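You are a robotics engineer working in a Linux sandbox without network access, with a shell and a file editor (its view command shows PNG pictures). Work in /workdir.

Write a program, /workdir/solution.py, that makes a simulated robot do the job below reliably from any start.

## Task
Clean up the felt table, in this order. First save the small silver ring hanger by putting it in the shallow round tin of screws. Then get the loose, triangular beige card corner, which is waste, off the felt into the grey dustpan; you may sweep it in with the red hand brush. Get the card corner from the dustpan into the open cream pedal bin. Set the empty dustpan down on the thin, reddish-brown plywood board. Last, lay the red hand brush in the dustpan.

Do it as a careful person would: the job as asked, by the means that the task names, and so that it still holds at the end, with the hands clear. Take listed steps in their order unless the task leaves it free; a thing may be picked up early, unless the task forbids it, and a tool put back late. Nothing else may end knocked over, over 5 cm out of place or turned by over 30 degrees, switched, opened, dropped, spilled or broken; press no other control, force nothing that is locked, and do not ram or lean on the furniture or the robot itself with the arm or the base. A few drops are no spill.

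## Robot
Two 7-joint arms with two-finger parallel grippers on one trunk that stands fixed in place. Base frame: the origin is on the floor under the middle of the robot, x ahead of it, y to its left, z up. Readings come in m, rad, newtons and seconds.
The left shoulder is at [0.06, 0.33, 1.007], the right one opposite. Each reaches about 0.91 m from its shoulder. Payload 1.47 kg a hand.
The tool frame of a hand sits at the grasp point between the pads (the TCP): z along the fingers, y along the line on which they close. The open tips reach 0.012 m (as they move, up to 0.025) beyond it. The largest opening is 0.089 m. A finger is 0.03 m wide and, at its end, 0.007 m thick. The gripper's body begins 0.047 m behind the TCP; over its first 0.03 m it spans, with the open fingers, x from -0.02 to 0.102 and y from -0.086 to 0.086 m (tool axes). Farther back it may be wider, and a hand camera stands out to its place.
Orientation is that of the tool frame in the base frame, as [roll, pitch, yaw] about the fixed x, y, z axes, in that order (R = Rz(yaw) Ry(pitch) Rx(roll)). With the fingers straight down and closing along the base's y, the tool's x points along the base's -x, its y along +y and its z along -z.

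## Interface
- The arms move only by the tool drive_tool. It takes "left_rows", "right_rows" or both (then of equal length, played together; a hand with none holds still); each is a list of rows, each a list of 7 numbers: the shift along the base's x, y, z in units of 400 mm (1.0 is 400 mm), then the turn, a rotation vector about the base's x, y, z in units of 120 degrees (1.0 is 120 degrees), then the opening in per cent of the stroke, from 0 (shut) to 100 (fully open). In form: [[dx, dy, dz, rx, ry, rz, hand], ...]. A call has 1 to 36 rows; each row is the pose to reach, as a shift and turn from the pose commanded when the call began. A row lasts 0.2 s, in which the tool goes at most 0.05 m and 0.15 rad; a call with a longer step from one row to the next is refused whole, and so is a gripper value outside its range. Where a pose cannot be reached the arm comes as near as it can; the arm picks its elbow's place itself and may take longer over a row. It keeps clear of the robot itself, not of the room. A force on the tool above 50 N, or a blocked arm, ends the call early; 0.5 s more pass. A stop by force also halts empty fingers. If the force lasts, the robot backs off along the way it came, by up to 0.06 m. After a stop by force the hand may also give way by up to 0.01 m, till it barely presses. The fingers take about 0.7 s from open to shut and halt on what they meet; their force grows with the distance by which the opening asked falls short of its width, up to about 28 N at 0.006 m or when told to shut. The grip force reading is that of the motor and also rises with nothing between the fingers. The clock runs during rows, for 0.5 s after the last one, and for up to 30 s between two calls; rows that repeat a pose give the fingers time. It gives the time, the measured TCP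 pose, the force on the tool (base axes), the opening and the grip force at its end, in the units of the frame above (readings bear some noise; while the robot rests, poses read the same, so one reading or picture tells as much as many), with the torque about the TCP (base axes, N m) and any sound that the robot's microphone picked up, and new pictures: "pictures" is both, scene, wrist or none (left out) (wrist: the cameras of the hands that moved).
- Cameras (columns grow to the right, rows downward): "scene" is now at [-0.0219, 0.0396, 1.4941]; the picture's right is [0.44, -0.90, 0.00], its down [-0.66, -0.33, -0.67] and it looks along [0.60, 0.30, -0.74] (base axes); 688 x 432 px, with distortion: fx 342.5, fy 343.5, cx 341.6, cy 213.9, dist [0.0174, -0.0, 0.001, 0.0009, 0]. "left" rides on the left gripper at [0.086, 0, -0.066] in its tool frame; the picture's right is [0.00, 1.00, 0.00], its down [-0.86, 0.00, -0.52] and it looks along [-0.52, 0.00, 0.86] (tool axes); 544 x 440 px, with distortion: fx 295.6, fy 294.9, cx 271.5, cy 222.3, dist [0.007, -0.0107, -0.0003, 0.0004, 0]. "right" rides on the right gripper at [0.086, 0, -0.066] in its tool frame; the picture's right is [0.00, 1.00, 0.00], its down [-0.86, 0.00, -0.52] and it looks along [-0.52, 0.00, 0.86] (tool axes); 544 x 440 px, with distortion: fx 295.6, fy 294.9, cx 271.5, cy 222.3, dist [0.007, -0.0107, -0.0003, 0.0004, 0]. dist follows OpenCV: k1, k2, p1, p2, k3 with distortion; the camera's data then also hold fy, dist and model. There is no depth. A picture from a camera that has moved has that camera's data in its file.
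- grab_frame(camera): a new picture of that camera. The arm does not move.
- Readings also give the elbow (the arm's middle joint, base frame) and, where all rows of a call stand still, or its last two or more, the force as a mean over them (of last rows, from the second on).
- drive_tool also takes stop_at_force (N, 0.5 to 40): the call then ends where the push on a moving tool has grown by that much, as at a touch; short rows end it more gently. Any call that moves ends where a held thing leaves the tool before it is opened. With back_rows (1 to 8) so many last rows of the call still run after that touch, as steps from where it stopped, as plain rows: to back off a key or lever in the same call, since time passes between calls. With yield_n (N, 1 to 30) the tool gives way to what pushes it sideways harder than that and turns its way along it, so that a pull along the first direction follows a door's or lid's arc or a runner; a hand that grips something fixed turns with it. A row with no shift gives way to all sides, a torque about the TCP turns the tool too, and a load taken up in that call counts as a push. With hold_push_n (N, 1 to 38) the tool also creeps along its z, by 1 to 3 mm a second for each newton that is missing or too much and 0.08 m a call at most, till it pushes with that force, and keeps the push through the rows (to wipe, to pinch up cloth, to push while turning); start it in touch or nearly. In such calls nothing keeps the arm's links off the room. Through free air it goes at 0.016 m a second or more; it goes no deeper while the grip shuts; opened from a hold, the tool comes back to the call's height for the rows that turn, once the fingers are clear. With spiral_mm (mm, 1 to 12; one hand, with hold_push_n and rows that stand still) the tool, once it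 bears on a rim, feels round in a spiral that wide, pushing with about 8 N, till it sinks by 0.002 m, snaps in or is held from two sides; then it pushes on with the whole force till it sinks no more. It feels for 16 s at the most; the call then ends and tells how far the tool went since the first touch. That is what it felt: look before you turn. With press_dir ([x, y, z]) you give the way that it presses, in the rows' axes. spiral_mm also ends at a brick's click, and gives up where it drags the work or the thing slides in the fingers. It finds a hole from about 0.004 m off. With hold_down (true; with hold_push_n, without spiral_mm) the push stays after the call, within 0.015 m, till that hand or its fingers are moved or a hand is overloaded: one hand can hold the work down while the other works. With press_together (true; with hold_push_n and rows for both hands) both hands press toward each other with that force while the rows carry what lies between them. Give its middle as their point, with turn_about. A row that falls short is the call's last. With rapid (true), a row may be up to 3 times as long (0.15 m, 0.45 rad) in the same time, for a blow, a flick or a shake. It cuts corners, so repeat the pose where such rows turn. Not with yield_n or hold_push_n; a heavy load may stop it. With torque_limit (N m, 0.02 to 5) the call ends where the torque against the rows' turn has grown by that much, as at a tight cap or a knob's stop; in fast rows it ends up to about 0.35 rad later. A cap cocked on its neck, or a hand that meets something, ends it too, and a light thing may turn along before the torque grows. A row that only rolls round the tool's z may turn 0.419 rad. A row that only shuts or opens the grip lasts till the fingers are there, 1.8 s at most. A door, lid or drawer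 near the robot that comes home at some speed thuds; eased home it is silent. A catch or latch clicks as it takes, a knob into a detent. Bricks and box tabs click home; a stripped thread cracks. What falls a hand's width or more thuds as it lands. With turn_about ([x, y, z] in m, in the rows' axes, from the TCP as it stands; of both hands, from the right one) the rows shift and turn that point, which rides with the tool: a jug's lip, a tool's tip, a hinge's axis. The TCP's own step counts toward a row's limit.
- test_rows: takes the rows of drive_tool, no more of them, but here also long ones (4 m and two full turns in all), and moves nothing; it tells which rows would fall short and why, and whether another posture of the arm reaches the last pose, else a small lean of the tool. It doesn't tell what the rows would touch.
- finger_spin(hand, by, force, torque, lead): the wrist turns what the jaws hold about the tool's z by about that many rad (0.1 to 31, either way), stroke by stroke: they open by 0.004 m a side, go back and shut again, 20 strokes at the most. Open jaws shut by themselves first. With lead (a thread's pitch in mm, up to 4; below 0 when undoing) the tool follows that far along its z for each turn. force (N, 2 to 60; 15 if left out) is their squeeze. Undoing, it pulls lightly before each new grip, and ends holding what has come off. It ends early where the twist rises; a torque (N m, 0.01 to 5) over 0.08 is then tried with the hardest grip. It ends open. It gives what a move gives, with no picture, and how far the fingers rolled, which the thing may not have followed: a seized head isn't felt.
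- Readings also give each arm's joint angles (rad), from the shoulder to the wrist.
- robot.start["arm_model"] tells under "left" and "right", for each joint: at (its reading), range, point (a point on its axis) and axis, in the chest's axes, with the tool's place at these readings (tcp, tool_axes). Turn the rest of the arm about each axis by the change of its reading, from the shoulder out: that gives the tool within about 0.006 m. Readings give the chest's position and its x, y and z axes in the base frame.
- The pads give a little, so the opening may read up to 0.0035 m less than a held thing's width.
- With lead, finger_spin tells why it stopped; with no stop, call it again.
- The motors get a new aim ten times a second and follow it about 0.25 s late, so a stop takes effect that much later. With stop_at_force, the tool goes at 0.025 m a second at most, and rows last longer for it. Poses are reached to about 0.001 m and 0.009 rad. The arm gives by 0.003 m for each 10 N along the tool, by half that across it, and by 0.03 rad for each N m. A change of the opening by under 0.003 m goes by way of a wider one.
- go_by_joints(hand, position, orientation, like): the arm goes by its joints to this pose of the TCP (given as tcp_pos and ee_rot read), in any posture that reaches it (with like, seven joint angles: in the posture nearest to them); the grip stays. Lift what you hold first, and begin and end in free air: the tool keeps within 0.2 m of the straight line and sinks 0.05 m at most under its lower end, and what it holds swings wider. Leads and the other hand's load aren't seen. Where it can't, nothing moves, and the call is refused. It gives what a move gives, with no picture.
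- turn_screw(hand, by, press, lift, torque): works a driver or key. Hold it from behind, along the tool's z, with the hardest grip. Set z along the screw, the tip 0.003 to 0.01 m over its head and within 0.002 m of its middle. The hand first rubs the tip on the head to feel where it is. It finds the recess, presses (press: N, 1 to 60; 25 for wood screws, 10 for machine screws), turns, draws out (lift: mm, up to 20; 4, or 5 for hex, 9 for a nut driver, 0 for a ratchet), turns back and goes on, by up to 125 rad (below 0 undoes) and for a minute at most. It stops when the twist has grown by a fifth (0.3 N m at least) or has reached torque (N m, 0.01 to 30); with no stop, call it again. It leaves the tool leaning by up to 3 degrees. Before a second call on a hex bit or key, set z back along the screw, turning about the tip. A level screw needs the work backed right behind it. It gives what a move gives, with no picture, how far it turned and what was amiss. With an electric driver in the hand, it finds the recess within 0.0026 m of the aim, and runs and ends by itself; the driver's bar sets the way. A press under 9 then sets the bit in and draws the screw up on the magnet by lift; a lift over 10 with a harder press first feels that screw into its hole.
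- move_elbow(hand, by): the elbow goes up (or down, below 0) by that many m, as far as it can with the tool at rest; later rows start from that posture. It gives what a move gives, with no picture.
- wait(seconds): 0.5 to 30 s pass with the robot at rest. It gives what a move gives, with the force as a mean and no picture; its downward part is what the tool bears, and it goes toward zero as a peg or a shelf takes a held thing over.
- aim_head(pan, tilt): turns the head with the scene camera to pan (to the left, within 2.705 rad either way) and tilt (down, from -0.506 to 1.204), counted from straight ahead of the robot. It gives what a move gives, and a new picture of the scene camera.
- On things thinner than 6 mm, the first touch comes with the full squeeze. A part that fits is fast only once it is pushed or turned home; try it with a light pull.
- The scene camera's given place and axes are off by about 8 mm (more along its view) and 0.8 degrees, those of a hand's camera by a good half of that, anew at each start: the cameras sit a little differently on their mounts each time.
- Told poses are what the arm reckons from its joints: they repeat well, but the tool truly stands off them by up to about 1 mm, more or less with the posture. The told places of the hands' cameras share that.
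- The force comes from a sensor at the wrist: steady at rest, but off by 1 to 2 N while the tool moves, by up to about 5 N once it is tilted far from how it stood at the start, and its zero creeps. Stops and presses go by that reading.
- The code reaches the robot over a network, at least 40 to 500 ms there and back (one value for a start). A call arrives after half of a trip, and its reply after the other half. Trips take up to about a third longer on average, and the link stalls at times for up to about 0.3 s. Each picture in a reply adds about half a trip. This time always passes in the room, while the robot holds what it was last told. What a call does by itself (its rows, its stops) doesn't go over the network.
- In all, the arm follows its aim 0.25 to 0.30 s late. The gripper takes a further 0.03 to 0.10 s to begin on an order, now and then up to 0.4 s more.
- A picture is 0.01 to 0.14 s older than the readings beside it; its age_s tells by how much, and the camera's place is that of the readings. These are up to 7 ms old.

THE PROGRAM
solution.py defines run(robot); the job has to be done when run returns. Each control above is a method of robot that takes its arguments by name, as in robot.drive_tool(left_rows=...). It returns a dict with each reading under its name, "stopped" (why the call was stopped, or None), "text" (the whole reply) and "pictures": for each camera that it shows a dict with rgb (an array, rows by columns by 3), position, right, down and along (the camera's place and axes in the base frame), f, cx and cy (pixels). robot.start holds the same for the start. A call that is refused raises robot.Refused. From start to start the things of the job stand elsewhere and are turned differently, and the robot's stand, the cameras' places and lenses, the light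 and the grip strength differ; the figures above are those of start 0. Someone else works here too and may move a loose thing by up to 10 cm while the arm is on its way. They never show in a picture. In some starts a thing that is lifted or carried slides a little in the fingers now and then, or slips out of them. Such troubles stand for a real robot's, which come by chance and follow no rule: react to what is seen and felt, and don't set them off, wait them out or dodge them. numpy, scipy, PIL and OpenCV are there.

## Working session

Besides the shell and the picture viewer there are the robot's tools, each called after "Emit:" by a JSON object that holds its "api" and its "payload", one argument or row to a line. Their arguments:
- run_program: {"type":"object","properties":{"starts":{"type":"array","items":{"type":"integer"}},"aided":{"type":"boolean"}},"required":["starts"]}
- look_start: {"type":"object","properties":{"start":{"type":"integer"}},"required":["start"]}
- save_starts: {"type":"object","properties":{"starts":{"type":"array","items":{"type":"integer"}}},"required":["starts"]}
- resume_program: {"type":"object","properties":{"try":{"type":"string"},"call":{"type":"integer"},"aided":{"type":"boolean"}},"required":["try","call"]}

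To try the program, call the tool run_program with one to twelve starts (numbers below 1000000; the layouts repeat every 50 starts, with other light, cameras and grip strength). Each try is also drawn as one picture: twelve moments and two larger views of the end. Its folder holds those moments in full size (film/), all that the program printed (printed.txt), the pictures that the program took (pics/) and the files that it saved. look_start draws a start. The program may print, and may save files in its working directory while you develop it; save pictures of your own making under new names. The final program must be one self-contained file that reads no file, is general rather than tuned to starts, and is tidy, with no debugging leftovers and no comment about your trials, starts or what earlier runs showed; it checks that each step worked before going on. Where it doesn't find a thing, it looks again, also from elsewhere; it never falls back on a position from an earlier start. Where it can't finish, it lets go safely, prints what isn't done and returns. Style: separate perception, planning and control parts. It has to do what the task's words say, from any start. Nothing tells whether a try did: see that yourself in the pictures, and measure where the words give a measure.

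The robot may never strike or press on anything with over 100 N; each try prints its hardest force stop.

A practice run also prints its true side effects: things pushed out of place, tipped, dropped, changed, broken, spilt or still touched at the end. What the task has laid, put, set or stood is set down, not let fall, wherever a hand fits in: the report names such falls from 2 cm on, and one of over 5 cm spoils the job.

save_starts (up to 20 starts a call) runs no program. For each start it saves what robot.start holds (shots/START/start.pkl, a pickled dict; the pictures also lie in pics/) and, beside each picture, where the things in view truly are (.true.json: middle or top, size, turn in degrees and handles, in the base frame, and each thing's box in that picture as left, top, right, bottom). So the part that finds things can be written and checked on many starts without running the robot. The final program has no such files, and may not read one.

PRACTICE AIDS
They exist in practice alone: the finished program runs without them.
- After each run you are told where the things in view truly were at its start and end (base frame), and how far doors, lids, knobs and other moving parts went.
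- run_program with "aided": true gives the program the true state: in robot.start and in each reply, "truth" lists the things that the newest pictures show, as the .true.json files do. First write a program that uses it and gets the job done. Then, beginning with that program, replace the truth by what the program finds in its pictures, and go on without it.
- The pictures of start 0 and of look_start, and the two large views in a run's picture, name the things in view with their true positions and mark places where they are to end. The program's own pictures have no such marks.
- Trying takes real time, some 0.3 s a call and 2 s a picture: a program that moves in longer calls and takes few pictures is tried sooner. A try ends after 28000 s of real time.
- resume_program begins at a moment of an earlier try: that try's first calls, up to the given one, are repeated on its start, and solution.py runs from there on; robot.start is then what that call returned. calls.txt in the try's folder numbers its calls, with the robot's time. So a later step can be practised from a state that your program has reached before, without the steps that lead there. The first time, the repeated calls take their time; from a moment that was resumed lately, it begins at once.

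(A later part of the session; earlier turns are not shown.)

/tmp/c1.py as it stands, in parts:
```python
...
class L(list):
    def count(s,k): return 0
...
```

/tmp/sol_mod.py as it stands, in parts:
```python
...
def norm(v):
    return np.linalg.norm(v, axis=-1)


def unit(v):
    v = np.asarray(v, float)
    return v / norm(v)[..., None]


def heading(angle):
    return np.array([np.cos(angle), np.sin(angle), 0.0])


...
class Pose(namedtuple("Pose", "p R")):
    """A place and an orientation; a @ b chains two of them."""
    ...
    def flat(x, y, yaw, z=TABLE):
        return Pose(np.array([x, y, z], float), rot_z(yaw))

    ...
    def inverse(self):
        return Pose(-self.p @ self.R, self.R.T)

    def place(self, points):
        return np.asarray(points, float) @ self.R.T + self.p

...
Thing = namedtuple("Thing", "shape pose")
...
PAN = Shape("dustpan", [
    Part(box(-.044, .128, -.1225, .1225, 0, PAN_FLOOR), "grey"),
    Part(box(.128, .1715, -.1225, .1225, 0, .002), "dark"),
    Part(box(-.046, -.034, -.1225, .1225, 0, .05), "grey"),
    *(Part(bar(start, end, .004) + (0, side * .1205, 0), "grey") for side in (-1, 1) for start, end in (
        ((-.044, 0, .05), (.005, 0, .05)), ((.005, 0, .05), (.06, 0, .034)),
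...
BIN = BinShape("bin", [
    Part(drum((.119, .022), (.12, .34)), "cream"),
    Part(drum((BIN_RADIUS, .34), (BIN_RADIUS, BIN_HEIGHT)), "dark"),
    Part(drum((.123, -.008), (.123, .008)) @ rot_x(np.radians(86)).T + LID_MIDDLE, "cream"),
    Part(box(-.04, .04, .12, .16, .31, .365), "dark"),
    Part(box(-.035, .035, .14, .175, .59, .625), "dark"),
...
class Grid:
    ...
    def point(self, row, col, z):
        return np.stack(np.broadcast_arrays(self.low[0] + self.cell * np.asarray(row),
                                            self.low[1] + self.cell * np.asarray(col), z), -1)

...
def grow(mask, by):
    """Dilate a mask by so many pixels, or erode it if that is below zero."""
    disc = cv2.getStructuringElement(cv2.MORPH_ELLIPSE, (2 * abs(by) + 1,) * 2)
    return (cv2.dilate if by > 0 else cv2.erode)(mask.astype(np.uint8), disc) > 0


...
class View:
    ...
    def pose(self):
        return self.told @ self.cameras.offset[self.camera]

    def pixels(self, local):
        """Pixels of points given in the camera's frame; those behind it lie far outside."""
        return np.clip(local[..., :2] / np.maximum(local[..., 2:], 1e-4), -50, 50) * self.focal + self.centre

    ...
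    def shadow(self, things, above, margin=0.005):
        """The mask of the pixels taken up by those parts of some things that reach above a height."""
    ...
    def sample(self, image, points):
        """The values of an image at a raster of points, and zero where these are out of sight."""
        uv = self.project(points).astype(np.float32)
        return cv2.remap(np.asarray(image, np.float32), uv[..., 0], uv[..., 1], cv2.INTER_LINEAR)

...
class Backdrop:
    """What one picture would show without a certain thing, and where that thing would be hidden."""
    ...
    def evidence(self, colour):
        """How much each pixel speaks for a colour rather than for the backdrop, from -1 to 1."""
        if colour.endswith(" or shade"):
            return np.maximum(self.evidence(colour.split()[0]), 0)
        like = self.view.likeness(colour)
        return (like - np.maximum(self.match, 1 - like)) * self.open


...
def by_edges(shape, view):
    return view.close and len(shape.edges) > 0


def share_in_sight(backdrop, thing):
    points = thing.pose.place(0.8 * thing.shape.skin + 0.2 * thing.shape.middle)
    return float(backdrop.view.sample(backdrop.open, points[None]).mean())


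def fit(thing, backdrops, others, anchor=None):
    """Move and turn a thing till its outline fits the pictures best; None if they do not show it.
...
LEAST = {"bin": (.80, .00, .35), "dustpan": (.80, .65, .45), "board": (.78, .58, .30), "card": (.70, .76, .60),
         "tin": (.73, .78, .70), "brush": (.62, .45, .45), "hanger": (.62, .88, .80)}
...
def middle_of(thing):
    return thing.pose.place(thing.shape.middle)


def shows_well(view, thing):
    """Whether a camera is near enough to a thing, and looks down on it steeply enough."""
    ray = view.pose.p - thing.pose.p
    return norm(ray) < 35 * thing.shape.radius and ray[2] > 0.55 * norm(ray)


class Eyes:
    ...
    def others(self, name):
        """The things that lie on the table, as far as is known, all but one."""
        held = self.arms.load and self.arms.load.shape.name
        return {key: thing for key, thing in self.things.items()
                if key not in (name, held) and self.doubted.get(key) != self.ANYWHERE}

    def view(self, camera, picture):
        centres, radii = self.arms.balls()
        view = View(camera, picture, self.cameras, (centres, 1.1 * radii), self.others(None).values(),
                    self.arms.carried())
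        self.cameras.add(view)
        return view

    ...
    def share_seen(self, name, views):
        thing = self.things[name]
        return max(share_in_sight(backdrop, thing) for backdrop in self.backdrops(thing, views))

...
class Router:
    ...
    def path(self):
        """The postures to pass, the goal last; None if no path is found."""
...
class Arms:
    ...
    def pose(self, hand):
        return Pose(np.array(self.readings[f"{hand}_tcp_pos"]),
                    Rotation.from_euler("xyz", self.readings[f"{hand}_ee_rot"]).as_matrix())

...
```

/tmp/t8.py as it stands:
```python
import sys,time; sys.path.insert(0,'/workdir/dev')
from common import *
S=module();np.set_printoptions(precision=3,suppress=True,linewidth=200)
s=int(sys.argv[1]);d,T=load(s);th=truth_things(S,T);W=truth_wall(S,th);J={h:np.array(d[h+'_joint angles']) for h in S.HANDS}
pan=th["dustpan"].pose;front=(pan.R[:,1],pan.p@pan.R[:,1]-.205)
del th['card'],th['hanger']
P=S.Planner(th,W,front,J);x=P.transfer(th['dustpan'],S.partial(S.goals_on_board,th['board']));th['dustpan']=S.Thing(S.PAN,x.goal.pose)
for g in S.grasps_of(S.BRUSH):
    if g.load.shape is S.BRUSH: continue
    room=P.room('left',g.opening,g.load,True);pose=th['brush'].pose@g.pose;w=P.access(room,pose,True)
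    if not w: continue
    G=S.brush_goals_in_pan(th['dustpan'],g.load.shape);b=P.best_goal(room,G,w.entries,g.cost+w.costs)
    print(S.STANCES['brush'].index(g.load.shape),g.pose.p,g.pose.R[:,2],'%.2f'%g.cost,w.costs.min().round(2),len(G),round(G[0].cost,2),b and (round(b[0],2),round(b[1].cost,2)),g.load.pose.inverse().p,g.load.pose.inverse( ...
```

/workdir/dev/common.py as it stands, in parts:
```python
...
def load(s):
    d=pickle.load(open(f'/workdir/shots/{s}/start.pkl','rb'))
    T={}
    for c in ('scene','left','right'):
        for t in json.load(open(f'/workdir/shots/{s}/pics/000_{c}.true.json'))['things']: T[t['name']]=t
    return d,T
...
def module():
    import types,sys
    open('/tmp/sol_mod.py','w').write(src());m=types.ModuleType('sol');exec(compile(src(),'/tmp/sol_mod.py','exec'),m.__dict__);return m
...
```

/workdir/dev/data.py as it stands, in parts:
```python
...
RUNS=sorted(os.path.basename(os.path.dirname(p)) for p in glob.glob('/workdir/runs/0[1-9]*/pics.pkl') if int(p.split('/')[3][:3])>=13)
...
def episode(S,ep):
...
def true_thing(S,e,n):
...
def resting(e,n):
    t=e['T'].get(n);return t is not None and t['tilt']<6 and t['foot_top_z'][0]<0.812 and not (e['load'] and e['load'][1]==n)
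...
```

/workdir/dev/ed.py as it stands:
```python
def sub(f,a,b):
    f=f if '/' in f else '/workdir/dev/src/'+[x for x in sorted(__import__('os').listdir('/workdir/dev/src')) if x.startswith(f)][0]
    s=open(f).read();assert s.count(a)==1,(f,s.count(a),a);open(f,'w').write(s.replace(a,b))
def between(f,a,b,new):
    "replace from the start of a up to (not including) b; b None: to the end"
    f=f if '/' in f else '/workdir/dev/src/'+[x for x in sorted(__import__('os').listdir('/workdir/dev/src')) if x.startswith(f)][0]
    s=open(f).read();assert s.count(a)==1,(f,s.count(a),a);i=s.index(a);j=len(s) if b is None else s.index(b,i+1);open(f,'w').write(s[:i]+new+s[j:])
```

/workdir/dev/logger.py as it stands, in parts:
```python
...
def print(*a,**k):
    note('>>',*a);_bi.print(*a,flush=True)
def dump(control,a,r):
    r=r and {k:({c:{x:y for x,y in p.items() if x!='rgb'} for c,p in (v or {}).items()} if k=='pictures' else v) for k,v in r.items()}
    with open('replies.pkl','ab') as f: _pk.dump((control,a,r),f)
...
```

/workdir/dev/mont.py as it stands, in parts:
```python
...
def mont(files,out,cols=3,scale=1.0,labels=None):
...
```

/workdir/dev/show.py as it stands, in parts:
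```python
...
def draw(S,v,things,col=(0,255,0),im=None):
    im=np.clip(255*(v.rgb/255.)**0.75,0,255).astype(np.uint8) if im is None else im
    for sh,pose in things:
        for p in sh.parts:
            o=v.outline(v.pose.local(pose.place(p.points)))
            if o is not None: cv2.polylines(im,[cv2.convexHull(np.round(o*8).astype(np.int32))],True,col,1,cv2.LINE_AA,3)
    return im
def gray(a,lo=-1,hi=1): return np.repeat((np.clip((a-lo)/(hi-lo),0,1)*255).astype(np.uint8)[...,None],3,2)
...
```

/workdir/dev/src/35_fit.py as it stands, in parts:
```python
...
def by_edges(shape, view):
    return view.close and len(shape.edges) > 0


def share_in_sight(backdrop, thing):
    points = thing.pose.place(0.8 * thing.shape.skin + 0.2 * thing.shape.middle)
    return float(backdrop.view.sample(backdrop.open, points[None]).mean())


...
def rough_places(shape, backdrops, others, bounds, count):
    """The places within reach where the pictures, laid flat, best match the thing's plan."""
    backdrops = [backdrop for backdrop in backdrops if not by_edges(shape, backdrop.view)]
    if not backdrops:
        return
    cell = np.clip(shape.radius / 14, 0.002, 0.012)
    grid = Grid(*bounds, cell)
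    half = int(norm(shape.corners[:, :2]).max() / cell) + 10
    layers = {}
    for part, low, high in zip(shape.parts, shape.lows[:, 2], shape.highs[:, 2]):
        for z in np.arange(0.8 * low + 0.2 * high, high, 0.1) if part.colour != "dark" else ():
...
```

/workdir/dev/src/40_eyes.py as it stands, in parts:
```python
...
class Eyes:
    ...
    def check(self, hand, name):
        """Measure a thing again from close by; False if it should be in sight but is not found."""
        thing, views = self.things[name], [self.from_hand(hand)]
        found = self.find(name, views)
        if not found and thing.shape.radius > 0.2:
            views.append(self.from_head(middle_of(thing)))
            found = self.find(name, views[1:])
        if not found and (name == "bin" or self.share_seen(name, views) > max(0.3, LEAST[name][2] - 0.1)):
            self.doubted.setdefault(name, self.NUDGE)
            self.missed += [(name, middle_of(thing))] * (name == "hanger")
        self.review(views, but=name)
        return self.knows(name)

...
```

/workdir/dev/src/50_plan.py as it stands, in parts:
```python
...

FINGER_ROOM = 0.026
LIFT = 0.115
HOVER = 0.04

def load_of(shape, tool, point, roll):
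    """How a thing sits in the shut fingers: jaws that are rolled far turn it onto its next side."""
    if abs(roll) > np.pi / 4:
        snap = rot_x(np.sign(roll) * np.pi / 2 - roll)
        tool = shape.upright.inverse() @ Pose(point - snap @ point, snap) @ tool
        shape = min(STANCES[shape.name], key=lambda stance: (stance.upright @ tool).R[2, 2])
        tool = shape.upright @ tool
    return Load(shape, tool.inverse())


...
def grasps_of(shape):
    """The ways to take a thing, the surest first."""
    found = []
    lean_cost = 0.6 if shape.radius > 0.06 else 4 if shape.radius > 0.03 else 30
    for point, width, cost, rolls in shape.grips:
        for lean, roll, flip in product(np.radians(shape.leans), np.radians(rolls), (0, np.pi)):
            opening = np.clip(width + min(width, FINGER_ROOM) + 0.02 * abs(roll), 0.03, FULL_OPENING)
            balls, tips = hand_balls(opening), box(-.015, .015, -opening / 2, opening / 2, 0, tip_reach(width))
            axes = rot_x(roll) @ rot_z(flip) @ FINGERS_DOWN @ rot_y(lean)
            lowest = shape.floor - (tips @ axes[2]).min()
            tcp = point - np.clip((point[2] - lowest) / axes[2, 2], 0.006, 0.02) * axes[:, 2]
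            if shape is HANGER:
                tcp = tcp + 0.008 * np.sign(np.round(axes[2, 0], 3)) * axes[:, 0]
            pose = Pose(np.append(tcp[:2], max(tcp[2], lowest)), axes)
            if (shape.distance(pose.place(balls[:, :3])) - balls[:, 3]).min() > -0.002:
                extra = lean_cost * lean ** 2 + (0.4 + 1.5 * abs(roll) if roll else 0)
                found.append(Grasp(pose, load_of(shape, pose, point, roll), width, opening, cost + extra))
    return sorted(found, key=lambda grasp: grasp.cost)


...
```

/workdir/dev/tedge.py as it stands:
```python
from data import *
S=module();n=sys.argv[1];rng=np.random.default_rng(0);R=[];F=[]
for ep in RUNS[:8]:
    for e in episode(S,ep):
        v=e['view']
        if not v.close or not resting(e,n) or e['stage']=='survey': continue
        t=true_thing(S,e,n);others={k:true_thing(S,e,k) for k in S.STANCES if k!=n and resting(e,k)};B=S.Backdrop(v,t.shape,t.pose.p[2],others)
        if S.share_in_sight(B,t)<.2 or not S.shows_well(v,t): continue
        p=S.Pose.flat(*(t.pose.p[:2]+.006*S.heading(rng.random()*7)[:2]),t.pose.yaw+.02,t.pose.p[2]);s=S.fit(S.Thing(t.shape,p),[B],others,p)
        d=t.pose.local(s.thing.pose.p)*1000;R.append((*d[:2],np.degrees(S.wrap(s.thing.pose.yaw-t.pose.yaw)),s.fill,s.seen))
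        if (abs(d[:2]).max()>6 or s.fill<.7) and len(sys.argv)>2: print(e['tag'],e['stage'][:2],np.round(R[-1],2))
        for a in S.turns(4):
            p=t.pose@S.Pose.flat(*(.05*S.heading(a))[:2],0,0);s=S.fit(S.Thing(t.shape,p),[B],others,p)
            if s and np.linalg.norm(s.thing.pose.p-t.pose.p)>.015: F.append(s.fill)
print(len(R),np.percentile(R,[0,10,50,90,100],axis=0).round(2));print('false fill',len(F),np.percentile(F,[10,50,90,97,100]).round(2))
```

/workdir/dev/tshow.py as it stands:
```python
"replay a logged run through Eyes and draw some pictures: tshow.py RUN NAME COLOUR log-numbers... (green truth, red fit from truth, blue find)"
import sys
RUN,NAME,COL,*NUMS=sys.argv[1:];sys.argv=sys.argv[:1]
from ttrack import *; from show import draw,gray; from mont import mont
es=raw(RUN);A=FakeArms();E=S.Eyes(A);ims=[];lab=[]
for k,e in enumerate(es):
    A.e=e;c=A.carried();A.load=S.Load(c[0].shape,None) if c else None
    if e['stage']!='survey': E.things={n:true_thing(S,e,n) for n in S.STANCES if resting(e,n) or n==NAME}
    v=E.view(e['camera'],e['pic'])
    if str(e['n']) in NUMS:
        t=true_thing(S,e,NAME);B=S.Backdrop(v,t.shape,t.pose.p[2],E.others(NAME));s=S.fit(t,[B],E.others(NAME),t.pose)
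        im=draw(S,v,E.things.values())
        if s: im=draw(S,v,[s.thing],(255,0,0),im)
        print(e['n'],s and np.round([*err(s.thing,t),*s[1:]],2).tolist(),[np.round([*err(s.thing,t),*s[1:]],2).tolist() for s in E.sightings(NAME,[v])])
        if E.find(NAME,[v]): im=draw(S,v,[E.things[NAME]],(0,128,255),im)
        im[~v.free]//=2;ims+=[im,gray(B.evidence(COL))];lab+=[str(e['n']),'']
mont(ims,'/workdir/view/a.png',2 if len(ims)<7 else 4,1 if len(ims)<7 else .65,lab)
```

```bash
cd /workdir/dev; cat > /tmp/e2.py <<'EOF'
import sys;sys.path.insert(0,'/workdir/dev')
from ed import *
sub('50','''            tcp = point - np.clip((point[2] - lowest) / axes[2, 2], 0.006, 0.02) * axes[:, 2]
''','''            short = 0.015 if abs(roll) > TURNING_ROLL else 0.006
            tcp = point - np.clip((point[2] - lowest) / axes[2, 2], short, 0.02) * axes[:, 2]
''')
sub('50','if abs(roll) > np.pi / 4:','if abs(roll) > TURNING_ROLL:')
sub('50','FINGER_ROOM = 0.026\n','FINGER_ROOM = 0.026\nTURNING_ROLL = np.pi / 4\n')
EOF
python /tmp/e2.py; OMP_NUM_THREADS=1 timeout 300 python /tmp/t8.py 8;  OMP_NUM_THREADS=1 timeout 300 python /tmp/t8.py 35
```

```text
2 [-0.04  -0.013  0.069] [ 0.     0.866 -0.5  ] 2.27 1.05 12 0.54 (np.float64(4.95), np.float64(0.75)) [-0.04   0.061  0.033] [ 0. -0. -1.]
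2 [-0.04  -0.013  0.069] [ 0.     0.866 -0.5  ] 2.27 0.94 12 0.54 (np.float64(4.27), np.float64(0.54)) [-0.04   0.061  0.033] [ 0. -0. -1.]
2 [-0.036 -0.013  0.068] [-0.259  0.837 -0.483] 2.31 0.95 12 0.54 None [-0.036  0.061  0.032] [-0.259 -0.    -0.966]
2 [-0.044 -0.013  0.068] [ 0.259  0.837 -0.483] 2.31 0.67 12 0.54 (np.float64(4.41), np.float64(0.55)) [-0.044  0.061  0.032] [ 0.259 -0.    -0.966]
2 [-0.044 -0.013  0.068] [ 0.259  0.837 -0.483] 2.31 0.45 12 0.54 (np.float64(5.63), np.float64(0.54)) [-0.044  0.061  0.032] [ 0.259 -0.    -0.966]
2 [-0.036 -0.013  0.068] [-0.259  0.837 -0.483] 2.31 0.32 12 0.54 None [-0.036  0.061  0.032] [-0.259  0.    -0.966]
2 [-0.076 -0.013  0.07 ] [-0.259  0.837 -0.483] 2.91 1.35 12 0.54 None [-0.076  0.063  0.032] [-0.259 -0.    -0.966]
2 [-0.076 -0.013  0.07 ] [-0.259  0.837 -0.483] 2.91 1.2 12 0.54 None [-0.076  0.063  0.032] [-0.259  0.    -0.966]
2 [-0.118 -0.013  0.074] [ 0.     0.866 -0.5  ] 3.77 2.63 12 0.54 (np.float64(7.86), np.float64(0.54)) [-0.118  0.066  0.033] [ 0. -0. -1.]
2 [-0.111 -0.011  0.072] [-0.5    0.75  -0.433] 3.94 1.14 12 0.54 None [-0.111  0.066  0.031] [-0.5   -0.    -0.866]
2 [-0.04  -0.013  0.069] [ 0.     0.866 -0.5  ] 2.27 0.4 12 0.54 (np.float64(3.78), np.float64(0.75)) [-0.04   0.061  0.033] [ 0. -0. -1.]
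2 [-0.04  -0.013  0.069] [ 0.     0.866 -0.5  ] 2.27 0.35 12 0.54 (np.float64(3.7), np.float64(0.75)) [-0.04   0.061  0.033] [ 0. -0. -1.]
2 [-0.036 -0.013  0.068] [-0.259  0.837 -0.483] 2.31 0.14 12 0.54 (np.float64(3.92), np.float64(0.91)) [-0.036  0.061  0.032] [-0.259 -0.    -0.966]
2 [-0.044 -0.013  0.068] [ 0.259  0.837 -0.483] 2.31 1.81 12 0.54 (np.float64(5.29), np.float64(0.75)) [-0.044  0.061  0.032] [ 0.259 -0.    -0.966]
2 [-0.044 -0.013  0.068] [ 0.259  0.837 -0.483] 2.31 1.79 12 0.54 (np.float64(5.19), np.float64(0.75)) [-0.044  0.061  0.032] [ 0.259 -0.    -0.966]
2 [-0.036 -0.013  0.068] [-0.259  0.837 -0.483] 2.31 0.15 12 0.54 (np.float64(3.83), np.float64(0.86)) [-0.036  0.061  0.032] [-0.259  0.    -0.966]
2 [-0.033 -0.011  0.067] [-0.5    0.75  -0.433] 2.44 0.11 12 0.54 None [-0.032  0.061  0.031] [-0.5   -0.    -0.866]
2 [-0.08  -0.013  0.071] [ 0.     0.866 -0.5  ] 2.87 1.24 12 0.54 (np.float64(5.5), np.float64(0.86)) [-0.08   0.063  0.033] [ 0. -0. -1.]
2 [-0.08  -0.013  0.071] [ 0.     0.866 -0.5  ] 2.87 1.25 12 0.54 (np.float64(5.38), np.float64(0.86)) [-0.08   0.063  0.033] [ 0. -0. -1.]
2 [-0.076 -0.013  0.07 ] [-0.259  0.837 -0.483] 2.91 1.43 12 0.54 (np.float64(5.65), np.float64(0.86)) [-0.076  0.063  0.032] [-0.259 -0.    -0.966]
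2 [-0.076 -0.013  0.07 ] [-0.259  0.837 -0.483] 2.91 1.61 12 0.54 (np.float64(5.65), np.float64(0.86)) [-0.076  0.063  0.032] [-0.259  0.    -0.966]
2 [-0.073 -0.011  0.069] [-0.5    0.75  -0.433] 3.04 0.33 12 0.54 (np.float64(5.43), np.float64(0.91)) [-0.073  0.063  0.031] [-0.5   -0.    -0.866]
2 [-0.111 -0.011  0.072] [-0.5    0.75  -0.433] 3.94 1.41 12 0.54 (np.float64(6.93), np.float64(0.86)) [-0.111  0.066  0.031] [-0.5   -0.    -0.866]
```

```bash
cd /workdir/dev; sed -i 's/for ep in RUNS\[:8\]:/for ep in RUNS[:4]+RUNS[-10:]:/' tedge.py; export OMP_NUM_THREADS=1; (timeout 500 python tedge.py dustpan > /tmp/o1 2>&1 &  timeout 500 python tedge.py bin > /tmp/o2 2>&1; wait); cat /tmp/o1 /tmp/o2
```

```text
214 [[-10.35 -10.47  -4.29   0.41   0.19]
 [ -3.52  -3.41  -0.55   0.58   0.27]
 [ -0.27   0.73  -0.04   0.89   0.63]
 [  3.11   5.38   0.98   0.95   0.86]
 [ 17.93  27.04   4.2    0.98   0.96]]
false fill 638 [0.19 0.39 0.59 0.71 0.85]
66 [[-1.8140e+01 -8.4900e+00  1.1500e+00  0.0000e+00  8.0000e-02]
 [-6.0200e+00 -4.6800e+00  1.1500e+00  6.7000e-01  5.3000e-01]
 [-2.2400e+00  3.2000e-01  1.1500e+00  8.5000e-01  6.4000e-01]
 [ 4.2700e+00  3.7100e+00  1.1500e+00  9.5000e-01  8.3000e-01]
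 [ 1.1176e+02  8.1670e+01  1.1500e+00  1.0500e+00  9.0000e-01]]
false fill 127 [0.09 0.3  0.46 0.77 0.84]
```

```bash
cd /workdir/dev; cat > /tmp/e3.py <<'EOF'
import sys;sys.path.insert(0,'/workdir/dev')
from ed import *
between('35','class EdgeWindow:','def by_edges','''class EdgeWindow:
    """A close picture of a large thing, judged by its edges; the thing may seem a little larger or smaller."""

    OFFSETS = np.linspace(-0.012, 0.012, 25)
    SIZES = np.array([0.97, 0.985, 1.0, 1.015])
    BREADTH = 20

    def __init__(self, backdrop, thing):
        self.backdrop, self.view, self.camera = backdrop, backdrop.view, backdrop.view.pose
        edges, middle = thing.shape.edges, thing.shape.edges.mean((0, 1))
        self.edges = middle + (edges - middle) * self.SIZES[:, None, None, None]
        self.lengthwise = abs(edges[:, 1] - edges[:, 0]).argmax(1) == 0
        self.field = np.dstack([*self.view.edges, np.ones(self.view.size)]).astype(np.float32)
        self.field *= grow(backdrop.open, -2)[..., None]

    def responses(self, pose):
        """For each size and edge, the pixels in sight and how many lie on a like edge at each sideways offset."""
        ends = (self.camera.inverse() @ pose).place(self.edges.reshape(-1, 2, 3))
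        first, last = self.view.pixels(ends[:, 0]), self.view.pixels(ends[:, 1])
        length = norm(last - first) * (ends[..., 2].min(1) > 0.06)
        nx, ny = unit((last - first)[:, ::-1] * (1, -1) + 1e-6).T
        sideways = np.stack([nx, ny], 1) * self.view.focal[0] / np.maximum(ends[..., 2].mean(1), 0.06)[:, None]
        spots = np.linspace(first, last, 14)[1:-1, :, None] + sideways[:, None] * self.OFFSETS[:, None]
        spots = spots.reshape(12, -1, 2).astype(np.float32)
        found = cv2.remap(self.field, spots, None, cv2.INTER_LINEAR).mean(0).reshape(len(ends), -1, 3)
        alike = found[..., 0] * (ny * ny - nx * nx)[:, None] + found[..., 1] * (2 * nx * ny)[:, None]
        return ((length * found[:, len(self.OFFSETS) // 2, 2]).reshape(len(self.SIZES), -1),
                (length[:, None] * np.maximum(alike, 0)).reshape(len(self.SIZES), -1, len(self.OFFSETS)))

    def scores(self, alike):
        return self.BREADTH * (alike * (1 - abs(self.OFFSETS) / 0.012)).max(-1).sum(-1)

    def score(self, pose):
        return self.scores(self.responses(pose)[1]).max()

    def tally(self, pose):
        """As for a window; of the edges along and across the thing, those that fit worse count."""
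        in_sight, alike = self.responses(pose)
        size = self.scores(alike).argmax()
        in_sight, met = in_sight[size], alike[size][:, abs(self.OFFSETS) < 0.0025].max(1)
        fill = min((met[kind].sum() + 10) / (in_sight[kind].sum() + 15) for kind in (self.lengthwise, ~self.lengthwise))
        return self.BREADTH * in_sight.sum() * np.array([1, fill, 1, 1])


''')
EOF
python /tmp/e3.py;export OMP_NUM_THREADS=1; (timeout 560 python tedge.py dustpan v > /tmp/o1 2>&1 &  timeout 560 python tedge.py bin v > /tmp/o2 2>&1; wait); cat /tmp/o1 /tmp/o2 | cut -c1-100
```

```text
13/16 141_l ('take', 'brush') [-5.15  2.74 -0.21  0.67  0.19]
13/2 059_l ('put', 'card') [-0.41  5.24 -0.21  0.58  0.58]
13/22 153_l ('take', 'brush') [ -2.81 -12.09   1.15   0.7    0.35]
13/22 160_l ('held', 'brush') [-3.05 -7.55 -0.21  0.79  0.37]
19/3 155_l ('look', 'brush') [ 0.25 -7.11  1.15  0.95  0.23]
19/3 165_l ('look', 'brush') [ 1.24 -6.45  1.32  0.95  0.23]
19/4 072_r ('put', 'card') [12.33  1.01 -1.57  0.83  0.63]
19/4 098_l ('take', 'card') [  0.35 -12.26  -0.04   0.46   0.64]
19/6 120_l ('take', 'brush') [-2.32 14.28 -0.21  0.78  0.4 ]
20/10 095_l ('look', 'card') [-1.85 24.9  -0.38  0.52  0.32]
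20/10 105_l ('look', 'card') [-2.03 26.27  0.3   0.5   0.31]
20/10 112_l ('look', 'card') [-2.59  6.46  3.86  0.78  0.27]
20/10 115_l ('look', 'card') [-1.24 23.45 -0.89  0.53  0.31]
20/10 119_l ('look', 'card') [-4.62 15.64 -4.29  0.52  0.27]
20/10 122_l ('look', 'card') [-5.02 16.36 -4.29  0.51  0.27]
20/10 125_l ('look', 'card') [-4.81 16.19 -4.29  0.5   0.27]
20/10 128_l ('look', 'card') [-3.16 34.95  3.86  0.43  0.32]
20/10 138_l ('look', 'card') [-5.18 15.86 -4.29  0.51  0.27]
20/11 056_l ('put', 'card') [ 2.41 -0.77  0.3   0.68  0.58]
20/11 081_l ('take', 'card') [1.2  6.54 0.47 0.92 0.59]
20/11 107_l ('take', 'dustpan') [14.23  0.85 -0.38  0.81  0.36]
20/12 068_l ('put', 'card') [ 3.48 10.48 -0.21  0.49  0.58]
20/12 073_l ('look', 'card') [ 6.23 -4.03  0.13  0.85  0.92]
20/12 128_l ('look', 'card') [-11.51  -3.4    0.64   0.87   0.46]
20/12 178_l ('look', 'card') [-9.3  -5.89  0.13  0.91  0.37]
20/12 186_l ('look', 'card') [-7.79  0.7   0.3   0.9   0.75]
20/12 209_l ('look', 'card') [-9.11 -3.05  0.3   0.84  0.67]
20/12 223_l ('look', 'card') [-9.   -5.69  0.13  0.75  0.62]
20/12 284_l ('take', 'dustpan') [5.54 6.81 0.13 0.82 0.37]
20/12 303_l ('look', 'dustpan') [5.37 9.4  0.47 0.73 0.71]
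20/12 361_l ('look', 'board') [4.04 6.64 0.47 0.86 0.77]
20/7 072_l ('take', 'card') [13.45  2.18 -1.23  0.7   0.54]
20/7 103_l ('take', 'dustpan') [-2.68  6.23  0.13  0.83  0.4 ]
20/8 061_l ('take', 'card') [-1.43 -1.34 -0.21  0.57  0.63]
20/8 342_r ('look', 'dustpan') [-1.1  -1.79 -0.38  0.66  0.74]
20/8 610_r ('look', 'dustpan') [-1.31 -2.64 -0.21  0.69  0.68]
20/9 015_r ('take', 'hanger') [ 0.1   8.97 -0.89  0.61  0.33]
214 [[-11.51 -12.26  -4.29   0.43   0.19]
 [ -3.14  -3.75  -0.55   0.74   0.27]
 [  0.12   1.45  -0.04   0.89   0.64]
 [  3.49   5.23   1.04   0.95   0.86]
 [ 14.23  34.95   3.86   0.97   0.96]]
false fill 627 [0.2  0.39 0.62 0.75 0.84]
19/4 111_l ('put', 'card') [-2.61  6.92  1.15  0.44  0.66]
19/5 116_l ('put', 'card') [ 1.31 -4.01  1.15  0.61  0.65]
19/6 075_l ('put', 'card') [1.16 6.16 1.15 0.8  0.65]
20/10 095_l ('look', 'card') [-3.82 -6.1   1.15  0.85  0.6 ]
20/10 119_l ('look', 'card') [-6.28 -6.77  1.15  0.84  0.6 ]
20/12 128_l ('look', 'card') [114.76  81.73   1.15   0.24   0.74]
20/12 169_l ('look', 'card') [43.43 50.73  1.15  0.87  0.08]
20/12 186_l ('look', 'card') [-4.41  1.01  1.15  0.67  0.49]
20/12 209_l ('look', 'card') [-9.22 -8.59  1.15  0.92  0.62]
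20/12 223_l ('look', 'card') [-10.    -8.18   1.15   0.94   0.64]
20/12 243_l ('look', 'card') [8.11 8.2  1.15 0.65 0.58]
20/12 265_l ('look', 'card') [-18.14   6.92   1.15   0.79   0.68]
20/12 361_l ('look', 'board') [-7.79  3.55  1.15  0.67  0.57]
20/8 073_l ('put', 'card') [-6.16 -4.07  1.15  0.89  0.65]
20/8 208_l ('look', 'board') [0.26 7.94 1.15 0.73 0.79]
20/8 342_r ('look', 'dustpan') [-2.8   5.3   1.15  0.    0.29]
20/8 610_r ('look', 'dustpan') [-5.99  0.35  1.15  0.    0.22]
20/8 761_r ('look', 'dustpan') [6.03 3.06 1.15 0.67 0.24]
20/9 090_r ('put', 'card') [ 5.62 -9.96  1.15  0.94  0.46]
66 [[-1.8140e+01 -9.9600e+00  1.1500e+00  0.0000e+00  8.0000e-02]
 [-5.8600e+00 -5.4200e+00  1.1500e+00  6.7000e-01  5.3000e-01]
 [-1.2700e+00  4.0000e-02  1.1500e+00  8.5000e-01  6.4000e-01]
 [ 3.9700e+00  5.7300e+00  1.1500e+00  9.5000e-01  8.3000e-01]
 [ 1.1476e+02  8.1730e+01  1.1500e+00  9.9000e-01  9.0000e-01]]
false fill 115 [0.06 0.32 0.44 0.72 0.82]
```

```bash
cd /workdir/dev; export OMP_NUM_THREADS=1; timeout 300 python tshow.py 019_start4 bin cream 108 111 ; cp ../view/a.png /tmp/a1.png; grep -n "put card bin" -A22 ../runs/019_start4/log.txt | cut -c1-120
```

```text
108 None []
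122:===== put card bin
123-  route 2 0.03 [0.066 0.056] 0.3s
124- 84  124.3 go_by l p[0.41  0.239 1.036] w0.0409 g26 F[ 0.6  0.1 -0.2]  [card (0.395, 0.235, 1.022, 151.0, 23) rel[0.
125- 85  125.7 go_by l p[0.402 0.333 1.167] w0.0409 g26 F[-0.3  0.  -0.3]  [card (0.383, 0.336, 1.152, 156.0, 44) rel[0.
126- 86  127.0 go_by l p[0.321 0.387 1.297] w0.0409 g26 F[-0.1  0.  -0.2]  [card (0.3, 0.389, 1.287, 171.0, 58) rel[0.00
127- 87  128.3 go_by l p[0.316 0.492 1.296] w0.0409 g26 F[ 0.1  0.4 -0.4]  [card (0.296, 0.491, 1.283, 147.0, 29) rel[0.
128- 88  129.6 go_by l p[0.329 0.594 1.242] w0.0409 g26 F[ 0.2 -0.4 -0.3] dq[-0.43  0.33 -0.24  0.06  0.38 -0.32 -0.3 ] 
129- 89    0.0 grab_ left
130-  find bin 2/0
131- 90  131.3 drive l p[0.328 0.587 1.166] w0.0409 g26 F[ 0.5 -0.5 -0.3]  [card (0.31, 0.582, 1.152, 135.0, 3) rel[0.00
132- 91    0.0 grab_ left
133-  find bin 9/0
134- 92  133.8 drive l p[0.331 0.596 1.127] w0.0409 g26 F[-0.1 -1.  -0.3]  [card (0.313, 0.591, 1.113, 135.0, 3) rel[0.0
135- 93  135.4 drive l p[0.331 0.596 1.127] w0.0605 g0 F[ 0.3 -0.6 -0.1]  SOUND ['heard: thud'] [card (0.331, 0.586, 0.8
136- 94  137.2 drive l p[0.331 0.596 1.242] w0.0605 g0 F[0.3 0.4 0. ] 
137-===== look card None
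138- 95    0.0 grab_ left
139-  find card NO
140-  in bin 2160
141-stowed card
142-  transfer left c0.5 g0.0 x0.03 lean 15 roll 0 0.4s
143-===== take dustpan None
144- 96  139.5 drive l p[0.331 0.596 1.242] w0.0304 g0 F[ 0.3 -0.1 -0.3] 
```

```bash
cd /workdir/dev; export OMP_NUM_THREADS=1; timeout 300 python tshow.py 019_start4 bin cream 89 91
```

```text
89 [1.55, 0.0, 11256.62, 0.78, 1.0, 0.78] [[1.55, 0.0, 11256.62, 0.78, 1.0, 0.78]]
91 [16.28, 0.0, 4378.16, 0.73, 1.0, 0.64] [[16.28, 0.0, 4378.16, 0.73, 1.0, 0.64]]
```

View /workdir/view/a.png

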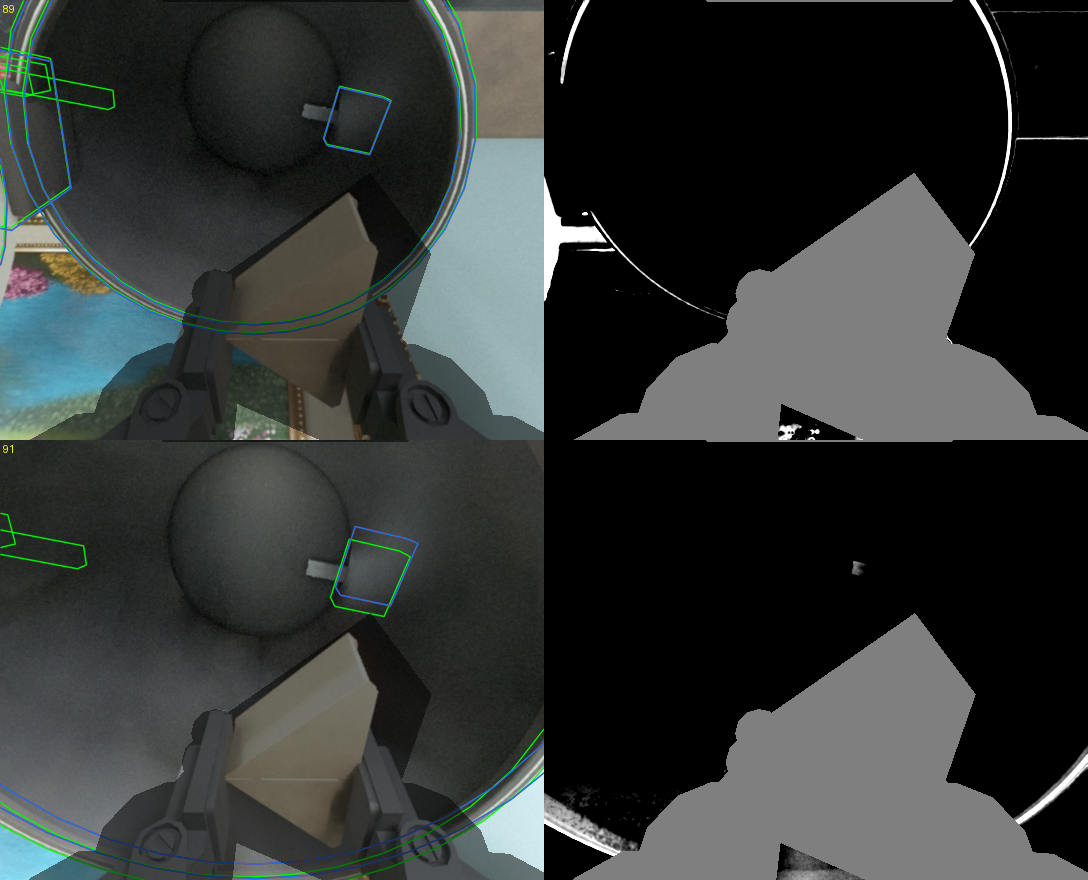

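```bash
cd /workdir/dev; cat > /tmp/e4.py <<'EOF'
import sys;sys.path.insert(0,'/workdir/dev')
from ed import *
sub('35','''    points = thing.pose.place(0.8 * thing.shape.skin + 0.2 * thing.shape.middle)
    return float(backdrop.view.sample(backdrop.open, points[None]).mean())''','''    shape = thing.shape
    points = shape.edges.mean(1) if by_edges(shape, backdrop.view) else 0.8 * shape.skin + 0.2 * shape.middle
    return float(backdrop.view.sample(backdrop.open, thing.pose.place(points)[None]).mean())''')
sub('40','''(name == "bin" or self.share_seen(name, views) > max(0.3, LEAST[name][2] - 0.1))''','''self.share_seen(name, views) > max(0.3, LEAST[name][2] - 0.1)''')
EOF
python /tmp/e4.py
cat > tconf.py <<'EOF'
"how often a thing at its true place is confirmed: tconf.py K N -> /tmp/conf_K.pkl ; tconf.py show"
from data import *
if sys.argv[1]!='show':
    S=module();K,N=map(int,sys.argv[1:3]);rng=np.random.default_rng(0);R=[];names=sys.argv[3].split(',') if len(sys.argv)>3 else list(S.STANCES)
    for ep in [r for r in RUNS if int(r[:3])>=int(os.environ.get('FROM',18))][K::N]:
        es=episode(S,ep)
        for e in es[:75]:
            v=e['view']
            if e['stage']=='survey': continue
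            for n in names:
                if not resting(e,n) or n not in e['seen']: continue
                t=true_thing(S,e,n);others={k:true_thing(S,e,k) for k in S.STANCES if k!=n and resting(e,k)}
                if not S.shows_well(v,t) or n=='hanger' and 'tin' in others and S.norm(t.pose.p-others['tin'].pose.p)<.04 or n=='card' and S.norm(t.pose.p-others['bin'].pose.p)<.12: continue
                B=S.Backdrop(v,t.shape,t.pose.p[2],others);sh=S.share_in_sight(B,t)
                if sh<.2: continue
                p=S.Pose.flat(*(t.pose.p[:2]+.004*S.heading(rng.random()*7)[:2]),t.pose.yaw+.02,t.pose.p[2]);s=S.fit(S.Thing(t.shape,p),[B],others,p)
                if s: R.append((n,e['tag'],e['n'],'head' if v.camera=='scene' else 'edge' if S.by_edges(t.shape,v) else 'close' if v.close else 'far',sh,1000*S.norm(S.middle_of(s.thing)-S.middle_of(t)),*s[2:],e['stage']))
    pickle.dump(R,open('/tmp/conf_%d.pkl'%K,'wb'))
else:
    S=module();R=sum((pickle.load(open(f,'rb')) for f in glob.glob('/tmp/conf_*.pkl')),[])
    for n in S.STANCES:
        for kind in('head','far','close','edge'):
            o='';bad=[]
            for lo,hi in((.2,.35),(.35,.5),(.5,.7),(.7,1.01)):
                r=[x for x in R if x[0]==n and x[3]==kind and lo<=x[4]<hi];ok=[(np.array(x[6:9])>=S.LEAST[n]-S.LENIENCY).all() for x in r]
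                o+=' | %2d/%2d e%2.0f'%(len(r)-sum(ok),len(r),max([x[5] for x,k in zip(r,ok) if k],default=0));bad+=[x for x,k in zip(r,ok) if not k and x[4]>max(.3,S.LEAST[n][2]-.1)]
            if any(x[0]==n and x[3]==kind for x in R): print('%-8s%-6s'%(n,kind),o,' '.join('%s#%d(%.1f %.2f %.2f)'%(x[1].split()[0],x[2],x[4],x[6],x[7]) for x in bad[:int(os.environ.get('BAD',4))]))
EOF
export OMP_NUM_THREADS=1; (timeout 560 python tconf.py 0 2 & timeout 560 python tconf.py 1 2; wait); python tconf.py show
```

```text
hanger  close   |  0/ 0 e 0 |  0/ 0 e 0 |  0/ 0 e 0 |  0/26 e 7 
tin     head    |  0/ 0 e 0 |  0/ 0 e 0 |  1/ 2 e 2 |  0/64 e16 
tin     far     |  1/ 1 e 0 |  1/ 1 e 0 |  0/ 0 e 0 |  0/43 e11 
tin     close   |  8/ 8 e 0 |  3/ 3 e 0 |  3/14 e20 |  1/48 e24 18/2#143(0.7 0.00 0.99) 18/2#252(0.6 0.98 0.97) 18/2#74(1.0 0.00 0.79)
card    head    |  0/ 0 e 0 |  0/ 0 e 0 |  0/ 1 e 4 |  1/ 7 e 5 20/12#276(0.9 0.50 0.93)
card    far     |  0/ 0 e 0 |  0/ 0 e 0 |  0/ 0 e 0 |  1/30 e10 20/12#202(1.0 0.57 0.84)
card    close   |  1/ 1 e 0 |  1/ 1 e 0 |  1/ 8 e13 |  0/110 e12 
dustpan head    |  2/ 4 e13 |  1/ 5 e 9 |  2/10 e 7 |  1/21 e 5 20/8#151(0.4 0.51 0.66) 19/6#124(0.6 0.69 0.93) 20/8#157(0.6 0.68 0.92) 20/8#221(1.0 0.56 0.88)
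dustpan far     |  0/ 3 e 6 |  0/ 4 e10 |  1/15 e45 |  9/43 e43 20/8#169(0.6 0.57 0.87) 20/12#284(0.7 0.66 0.95) 20/8#155(1.0 0.63 0.84) 20/8#156(1.0 0.63 0.84)
dustpan edge    | 12/54 e12 |  2/47 e13 |  3/70 e11 |  0/28 e 7 18/3#107(0.4 0.67 1.00) 18/2#183(0.4 0.52 1.00) 18/2#53(0.7 0.51 1.00) 18/2#95(0.7 0.39 1.00)
brush   head    |  1/ 4 e 9 |  0/ 1 e 9 |  0/ 2 e 8 |  0/ 8 e15 
brush   far     |  0/ 0 e 0 |  0/ 1 e 4 |  0/ 4 e 9 |  1/13 e10 20/9#119(0.9 0.44 0.82)
brush   close   |  2/ 3 e14 |  0/ 1 e 5 |  0/ 2 e 5 |  0/49 e13 
board   head    |  0/19 e11 |  0/ 7 e 7 |  0/ 5 e11 |  0/ 8 e 7 
board   far     |  0/28 e 6 |  0/ 3 e 5 |  0/ 7 e 5 |  0/ 4 e 7 
board   close   |  0/13 e44 |  2/ 6 e 4 |  0/ 5 e 4 |  0/17 e 6 20/7#72(0.5 0.96 0.07) 20/7#75(0.5 0.97 0.06)
bin     head    |  0/ 6 e 6 |  0/ 0 e 0 |  0/ 9 e 9 |  0/41 e10 
bin     far     |  0/ 4 e 9 |  0/ 1 e 3 |  2/ 7 e16 |  0/ 0 e 0 20/9#119(0.6 0.68 0.70) 20/12#226(0.6 0.69 0.44)
bin     edge    |  1/26 e12 |  0/ 2 e 7 |  0/15 e 7 |  0/ 8 e 7 
```

```bash
cd /workdir/dev; cat > tview.py <<'EOF'
"tview.py NAME COLOUR run#n ...: true place (green), fit from it (red), evidence"
from data import *; from show import draw,gray; from mont import mont
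S=module();n,col=sys.argv[1:3];ims=[];lab=[];cache={}
for a in sys.argv[3:]:
    r,k=a.split('#');ep='0%s_start%s'%tuple(r.split('/'));es=cache.setdefault(ep,None) or episode(S,ep);cache[ep]=es
    e=[e for e in es if e['n']==int(k)][0];v=e['view'];t=true_thing(S,e,n);others={k:true_thing(S,e,k) for k in S.STANCES if k!=n and resting(e,k)}
    B=S.Backdrop(v,t.shape,t.pose.p[2],others);s=S.fit(t,[B],others,t.pose);im=draw(S,v,[t])
    if s: im=draw(S,v,[s.thing],(255,0,0),im)
    im[~B.open]//=2;print(a,s and np.round(s[1:],2),'felt',np.round(np.median((np.log(v.rgb[...,1]+5.)-v.colour[0])),2))
    if s and col!='edges':
        m=v.shadow([t],0,0)&B.open;print('   in',[np.percentile(c[m],[10,50,90]).round(2).tolist() for c in v.colour])
    ims+=[im,gray(np.hypot(*v.edges)*2-1 if col=='edges' else B.evidence(col))];lab+=[a,'']
mont(ims,'/workdir/view/a.png',2 if len(ims)<5 else 4,1 if len(ims)<5 else .62,lab)
EOF
export OMP_NUM_THREADS=1; timeout 400 python tview.py dustpan grey 20/8#155 20/8#221 19/6#124 20/12#284 20/8#169 20/8#157
```

```text
20/8#155 [3.90945e+03 6.30000e-01 8.40000e-01 1.00000e+00] felt 3.84
   in [[-0.02, 0.69, 1.03], [-0.03, 0.01, 0.28], [-0.02, 0.01, 0.18]]
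20/8#221 [200.78   0.57   0.88   1.  ] felt 3.75
   in [[-0.18, 0.51, 0.91], [-0.01, 0.02, 0.5], [-0.03, 0.0, 0.22]]
19/6#124 [590.4    0.68   0.91   0.65] felt 3.86
   in [[-0.05, 0.5, 0.92], [0.0, 0.03, 0.16], [-0.02, 0.01, 0.07]]
20/12#284 [3.20482e+03 6.60000e-01 9.60000e-01 7.00000e-01] felt 3.96
   in [[-0.15, 0.49, 0.81], [-0.03, -0.01, 0.11], [-0.02, 0.0, 0.06]]
20/8#169 [84.27  0.58  0.87  0.56] felt 3.85
   in [[-0.22, 0.46, 0.95], [-0.02, 0.02, 0.72], [-0.02, 0.01, 0.2]]
20/8#157 [6.0718e+02 6.8000e-01 9.2000e-01 5.2000e-01] felt 3.79
   in [[0.17, 0.7, 0.95], [-0.01, 0.01, 0.29], [-0.02, -0.01, 0.1]]
```

View /workdir/view/a.png

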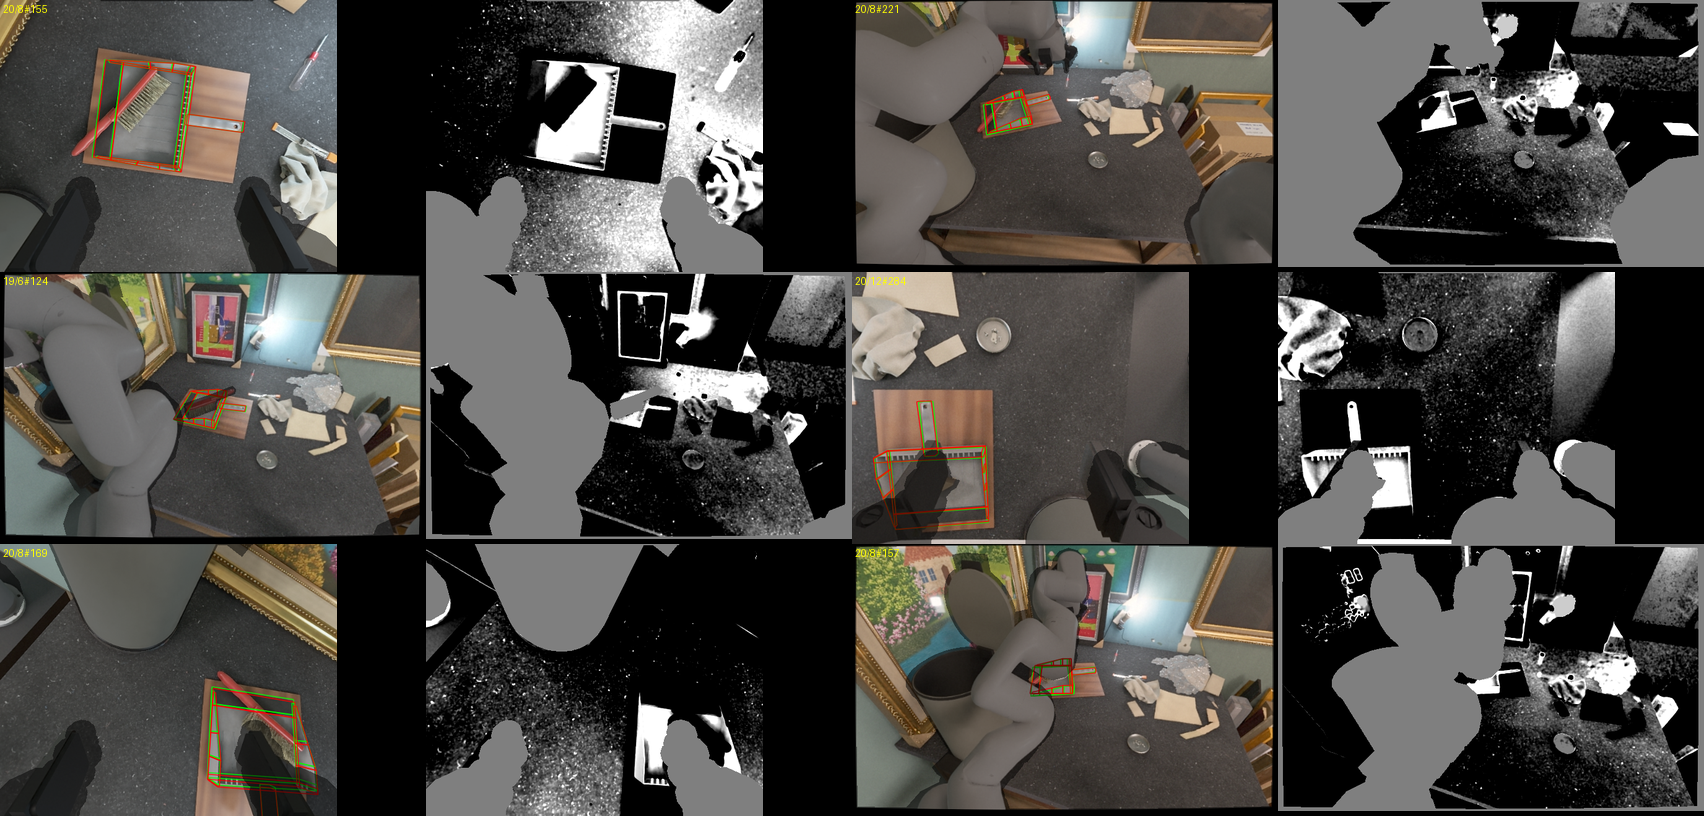

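```bash
cd /workdir/dev; cat > /tmp/e5.py <<'EOF'
import sys;sys.path.insert(0,'/workdir/dev')
from ed import *
sub('35','''    return view.close and len(shape.edges) > 0''','''    return view.close and shape is BIN or view.camera != "scene" and shape is PAN''')
sub('35','''[backdrop for backdrop in backdrops if not by_edges(shape, backdrop.view)]''','''[backdrop for backdrop in backdrops if not (backdrop.view.close and len(shape.edges))]''')
sub('/workdir/dev/tconf.py',"'edge' if S.by_edges(t.shape,v) else","'edge' if S.by_edges(t.shape,v) and v.close else")
EOF
python /tmp/e5.py; export OMP_NUM_THREADS=1; (timeout 560 python tconf.py 0 2 dustpan & timeout 560 python tconf.py 1 2 dustpan; wait); BAD=8 python tconf.py show;  timeout 400 python tview.py dustpan edges 18/2#53 18/2#95 18/2#183 18/3#107
```

```text
dustpan head    |  2/ 4 e12 |  1/ 5 e 6 |  2/10 e 8 |  1/21 e 6 20/8#151(0.4 0.51 0.67) 19/6#124(0.6 0.69 0.94) 20/8#157(0.6 0.68 0.93) 20/8#221(1.0 0.56 0.87)
dustpan far     |  1/ 2 e13 |  0/ 7 e17 |  2/21 e11 |  0/35 e 8 20/8#214(0.6 0.68 1.00) 20/8#215(0.6 0.66 1.00)
dustpan edge    | 15/54 e12 |  2/47 e13 |  3/70 e11 |  0/28 e 7 18/2#183(0.4 0.51 1.00) 19/3#69(0.4 0.47 1.00) 18/2#53(0.7 0.55 1.00) 18/2#95(0.7 0.63 1.00) 18/2#120(0.7 0.66 1.00)
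18/2#53 [1.194889e+04 4.700000e-01 1.000000e+00 6.400000e-01] felt 3.87
18/2#95 [1.283881e+04 6.400000e-01 1.000000e+00 6.700000e-01] felt 4.03
18/2#183 [9.09561e+03 5.20000e-01 1.00000e+00 4.40000e-01] felt 4.19
18/3#107 [1.566319e+04 7.800000e-01 1.000000e+00 4.600000e-01] felt 3.99
```

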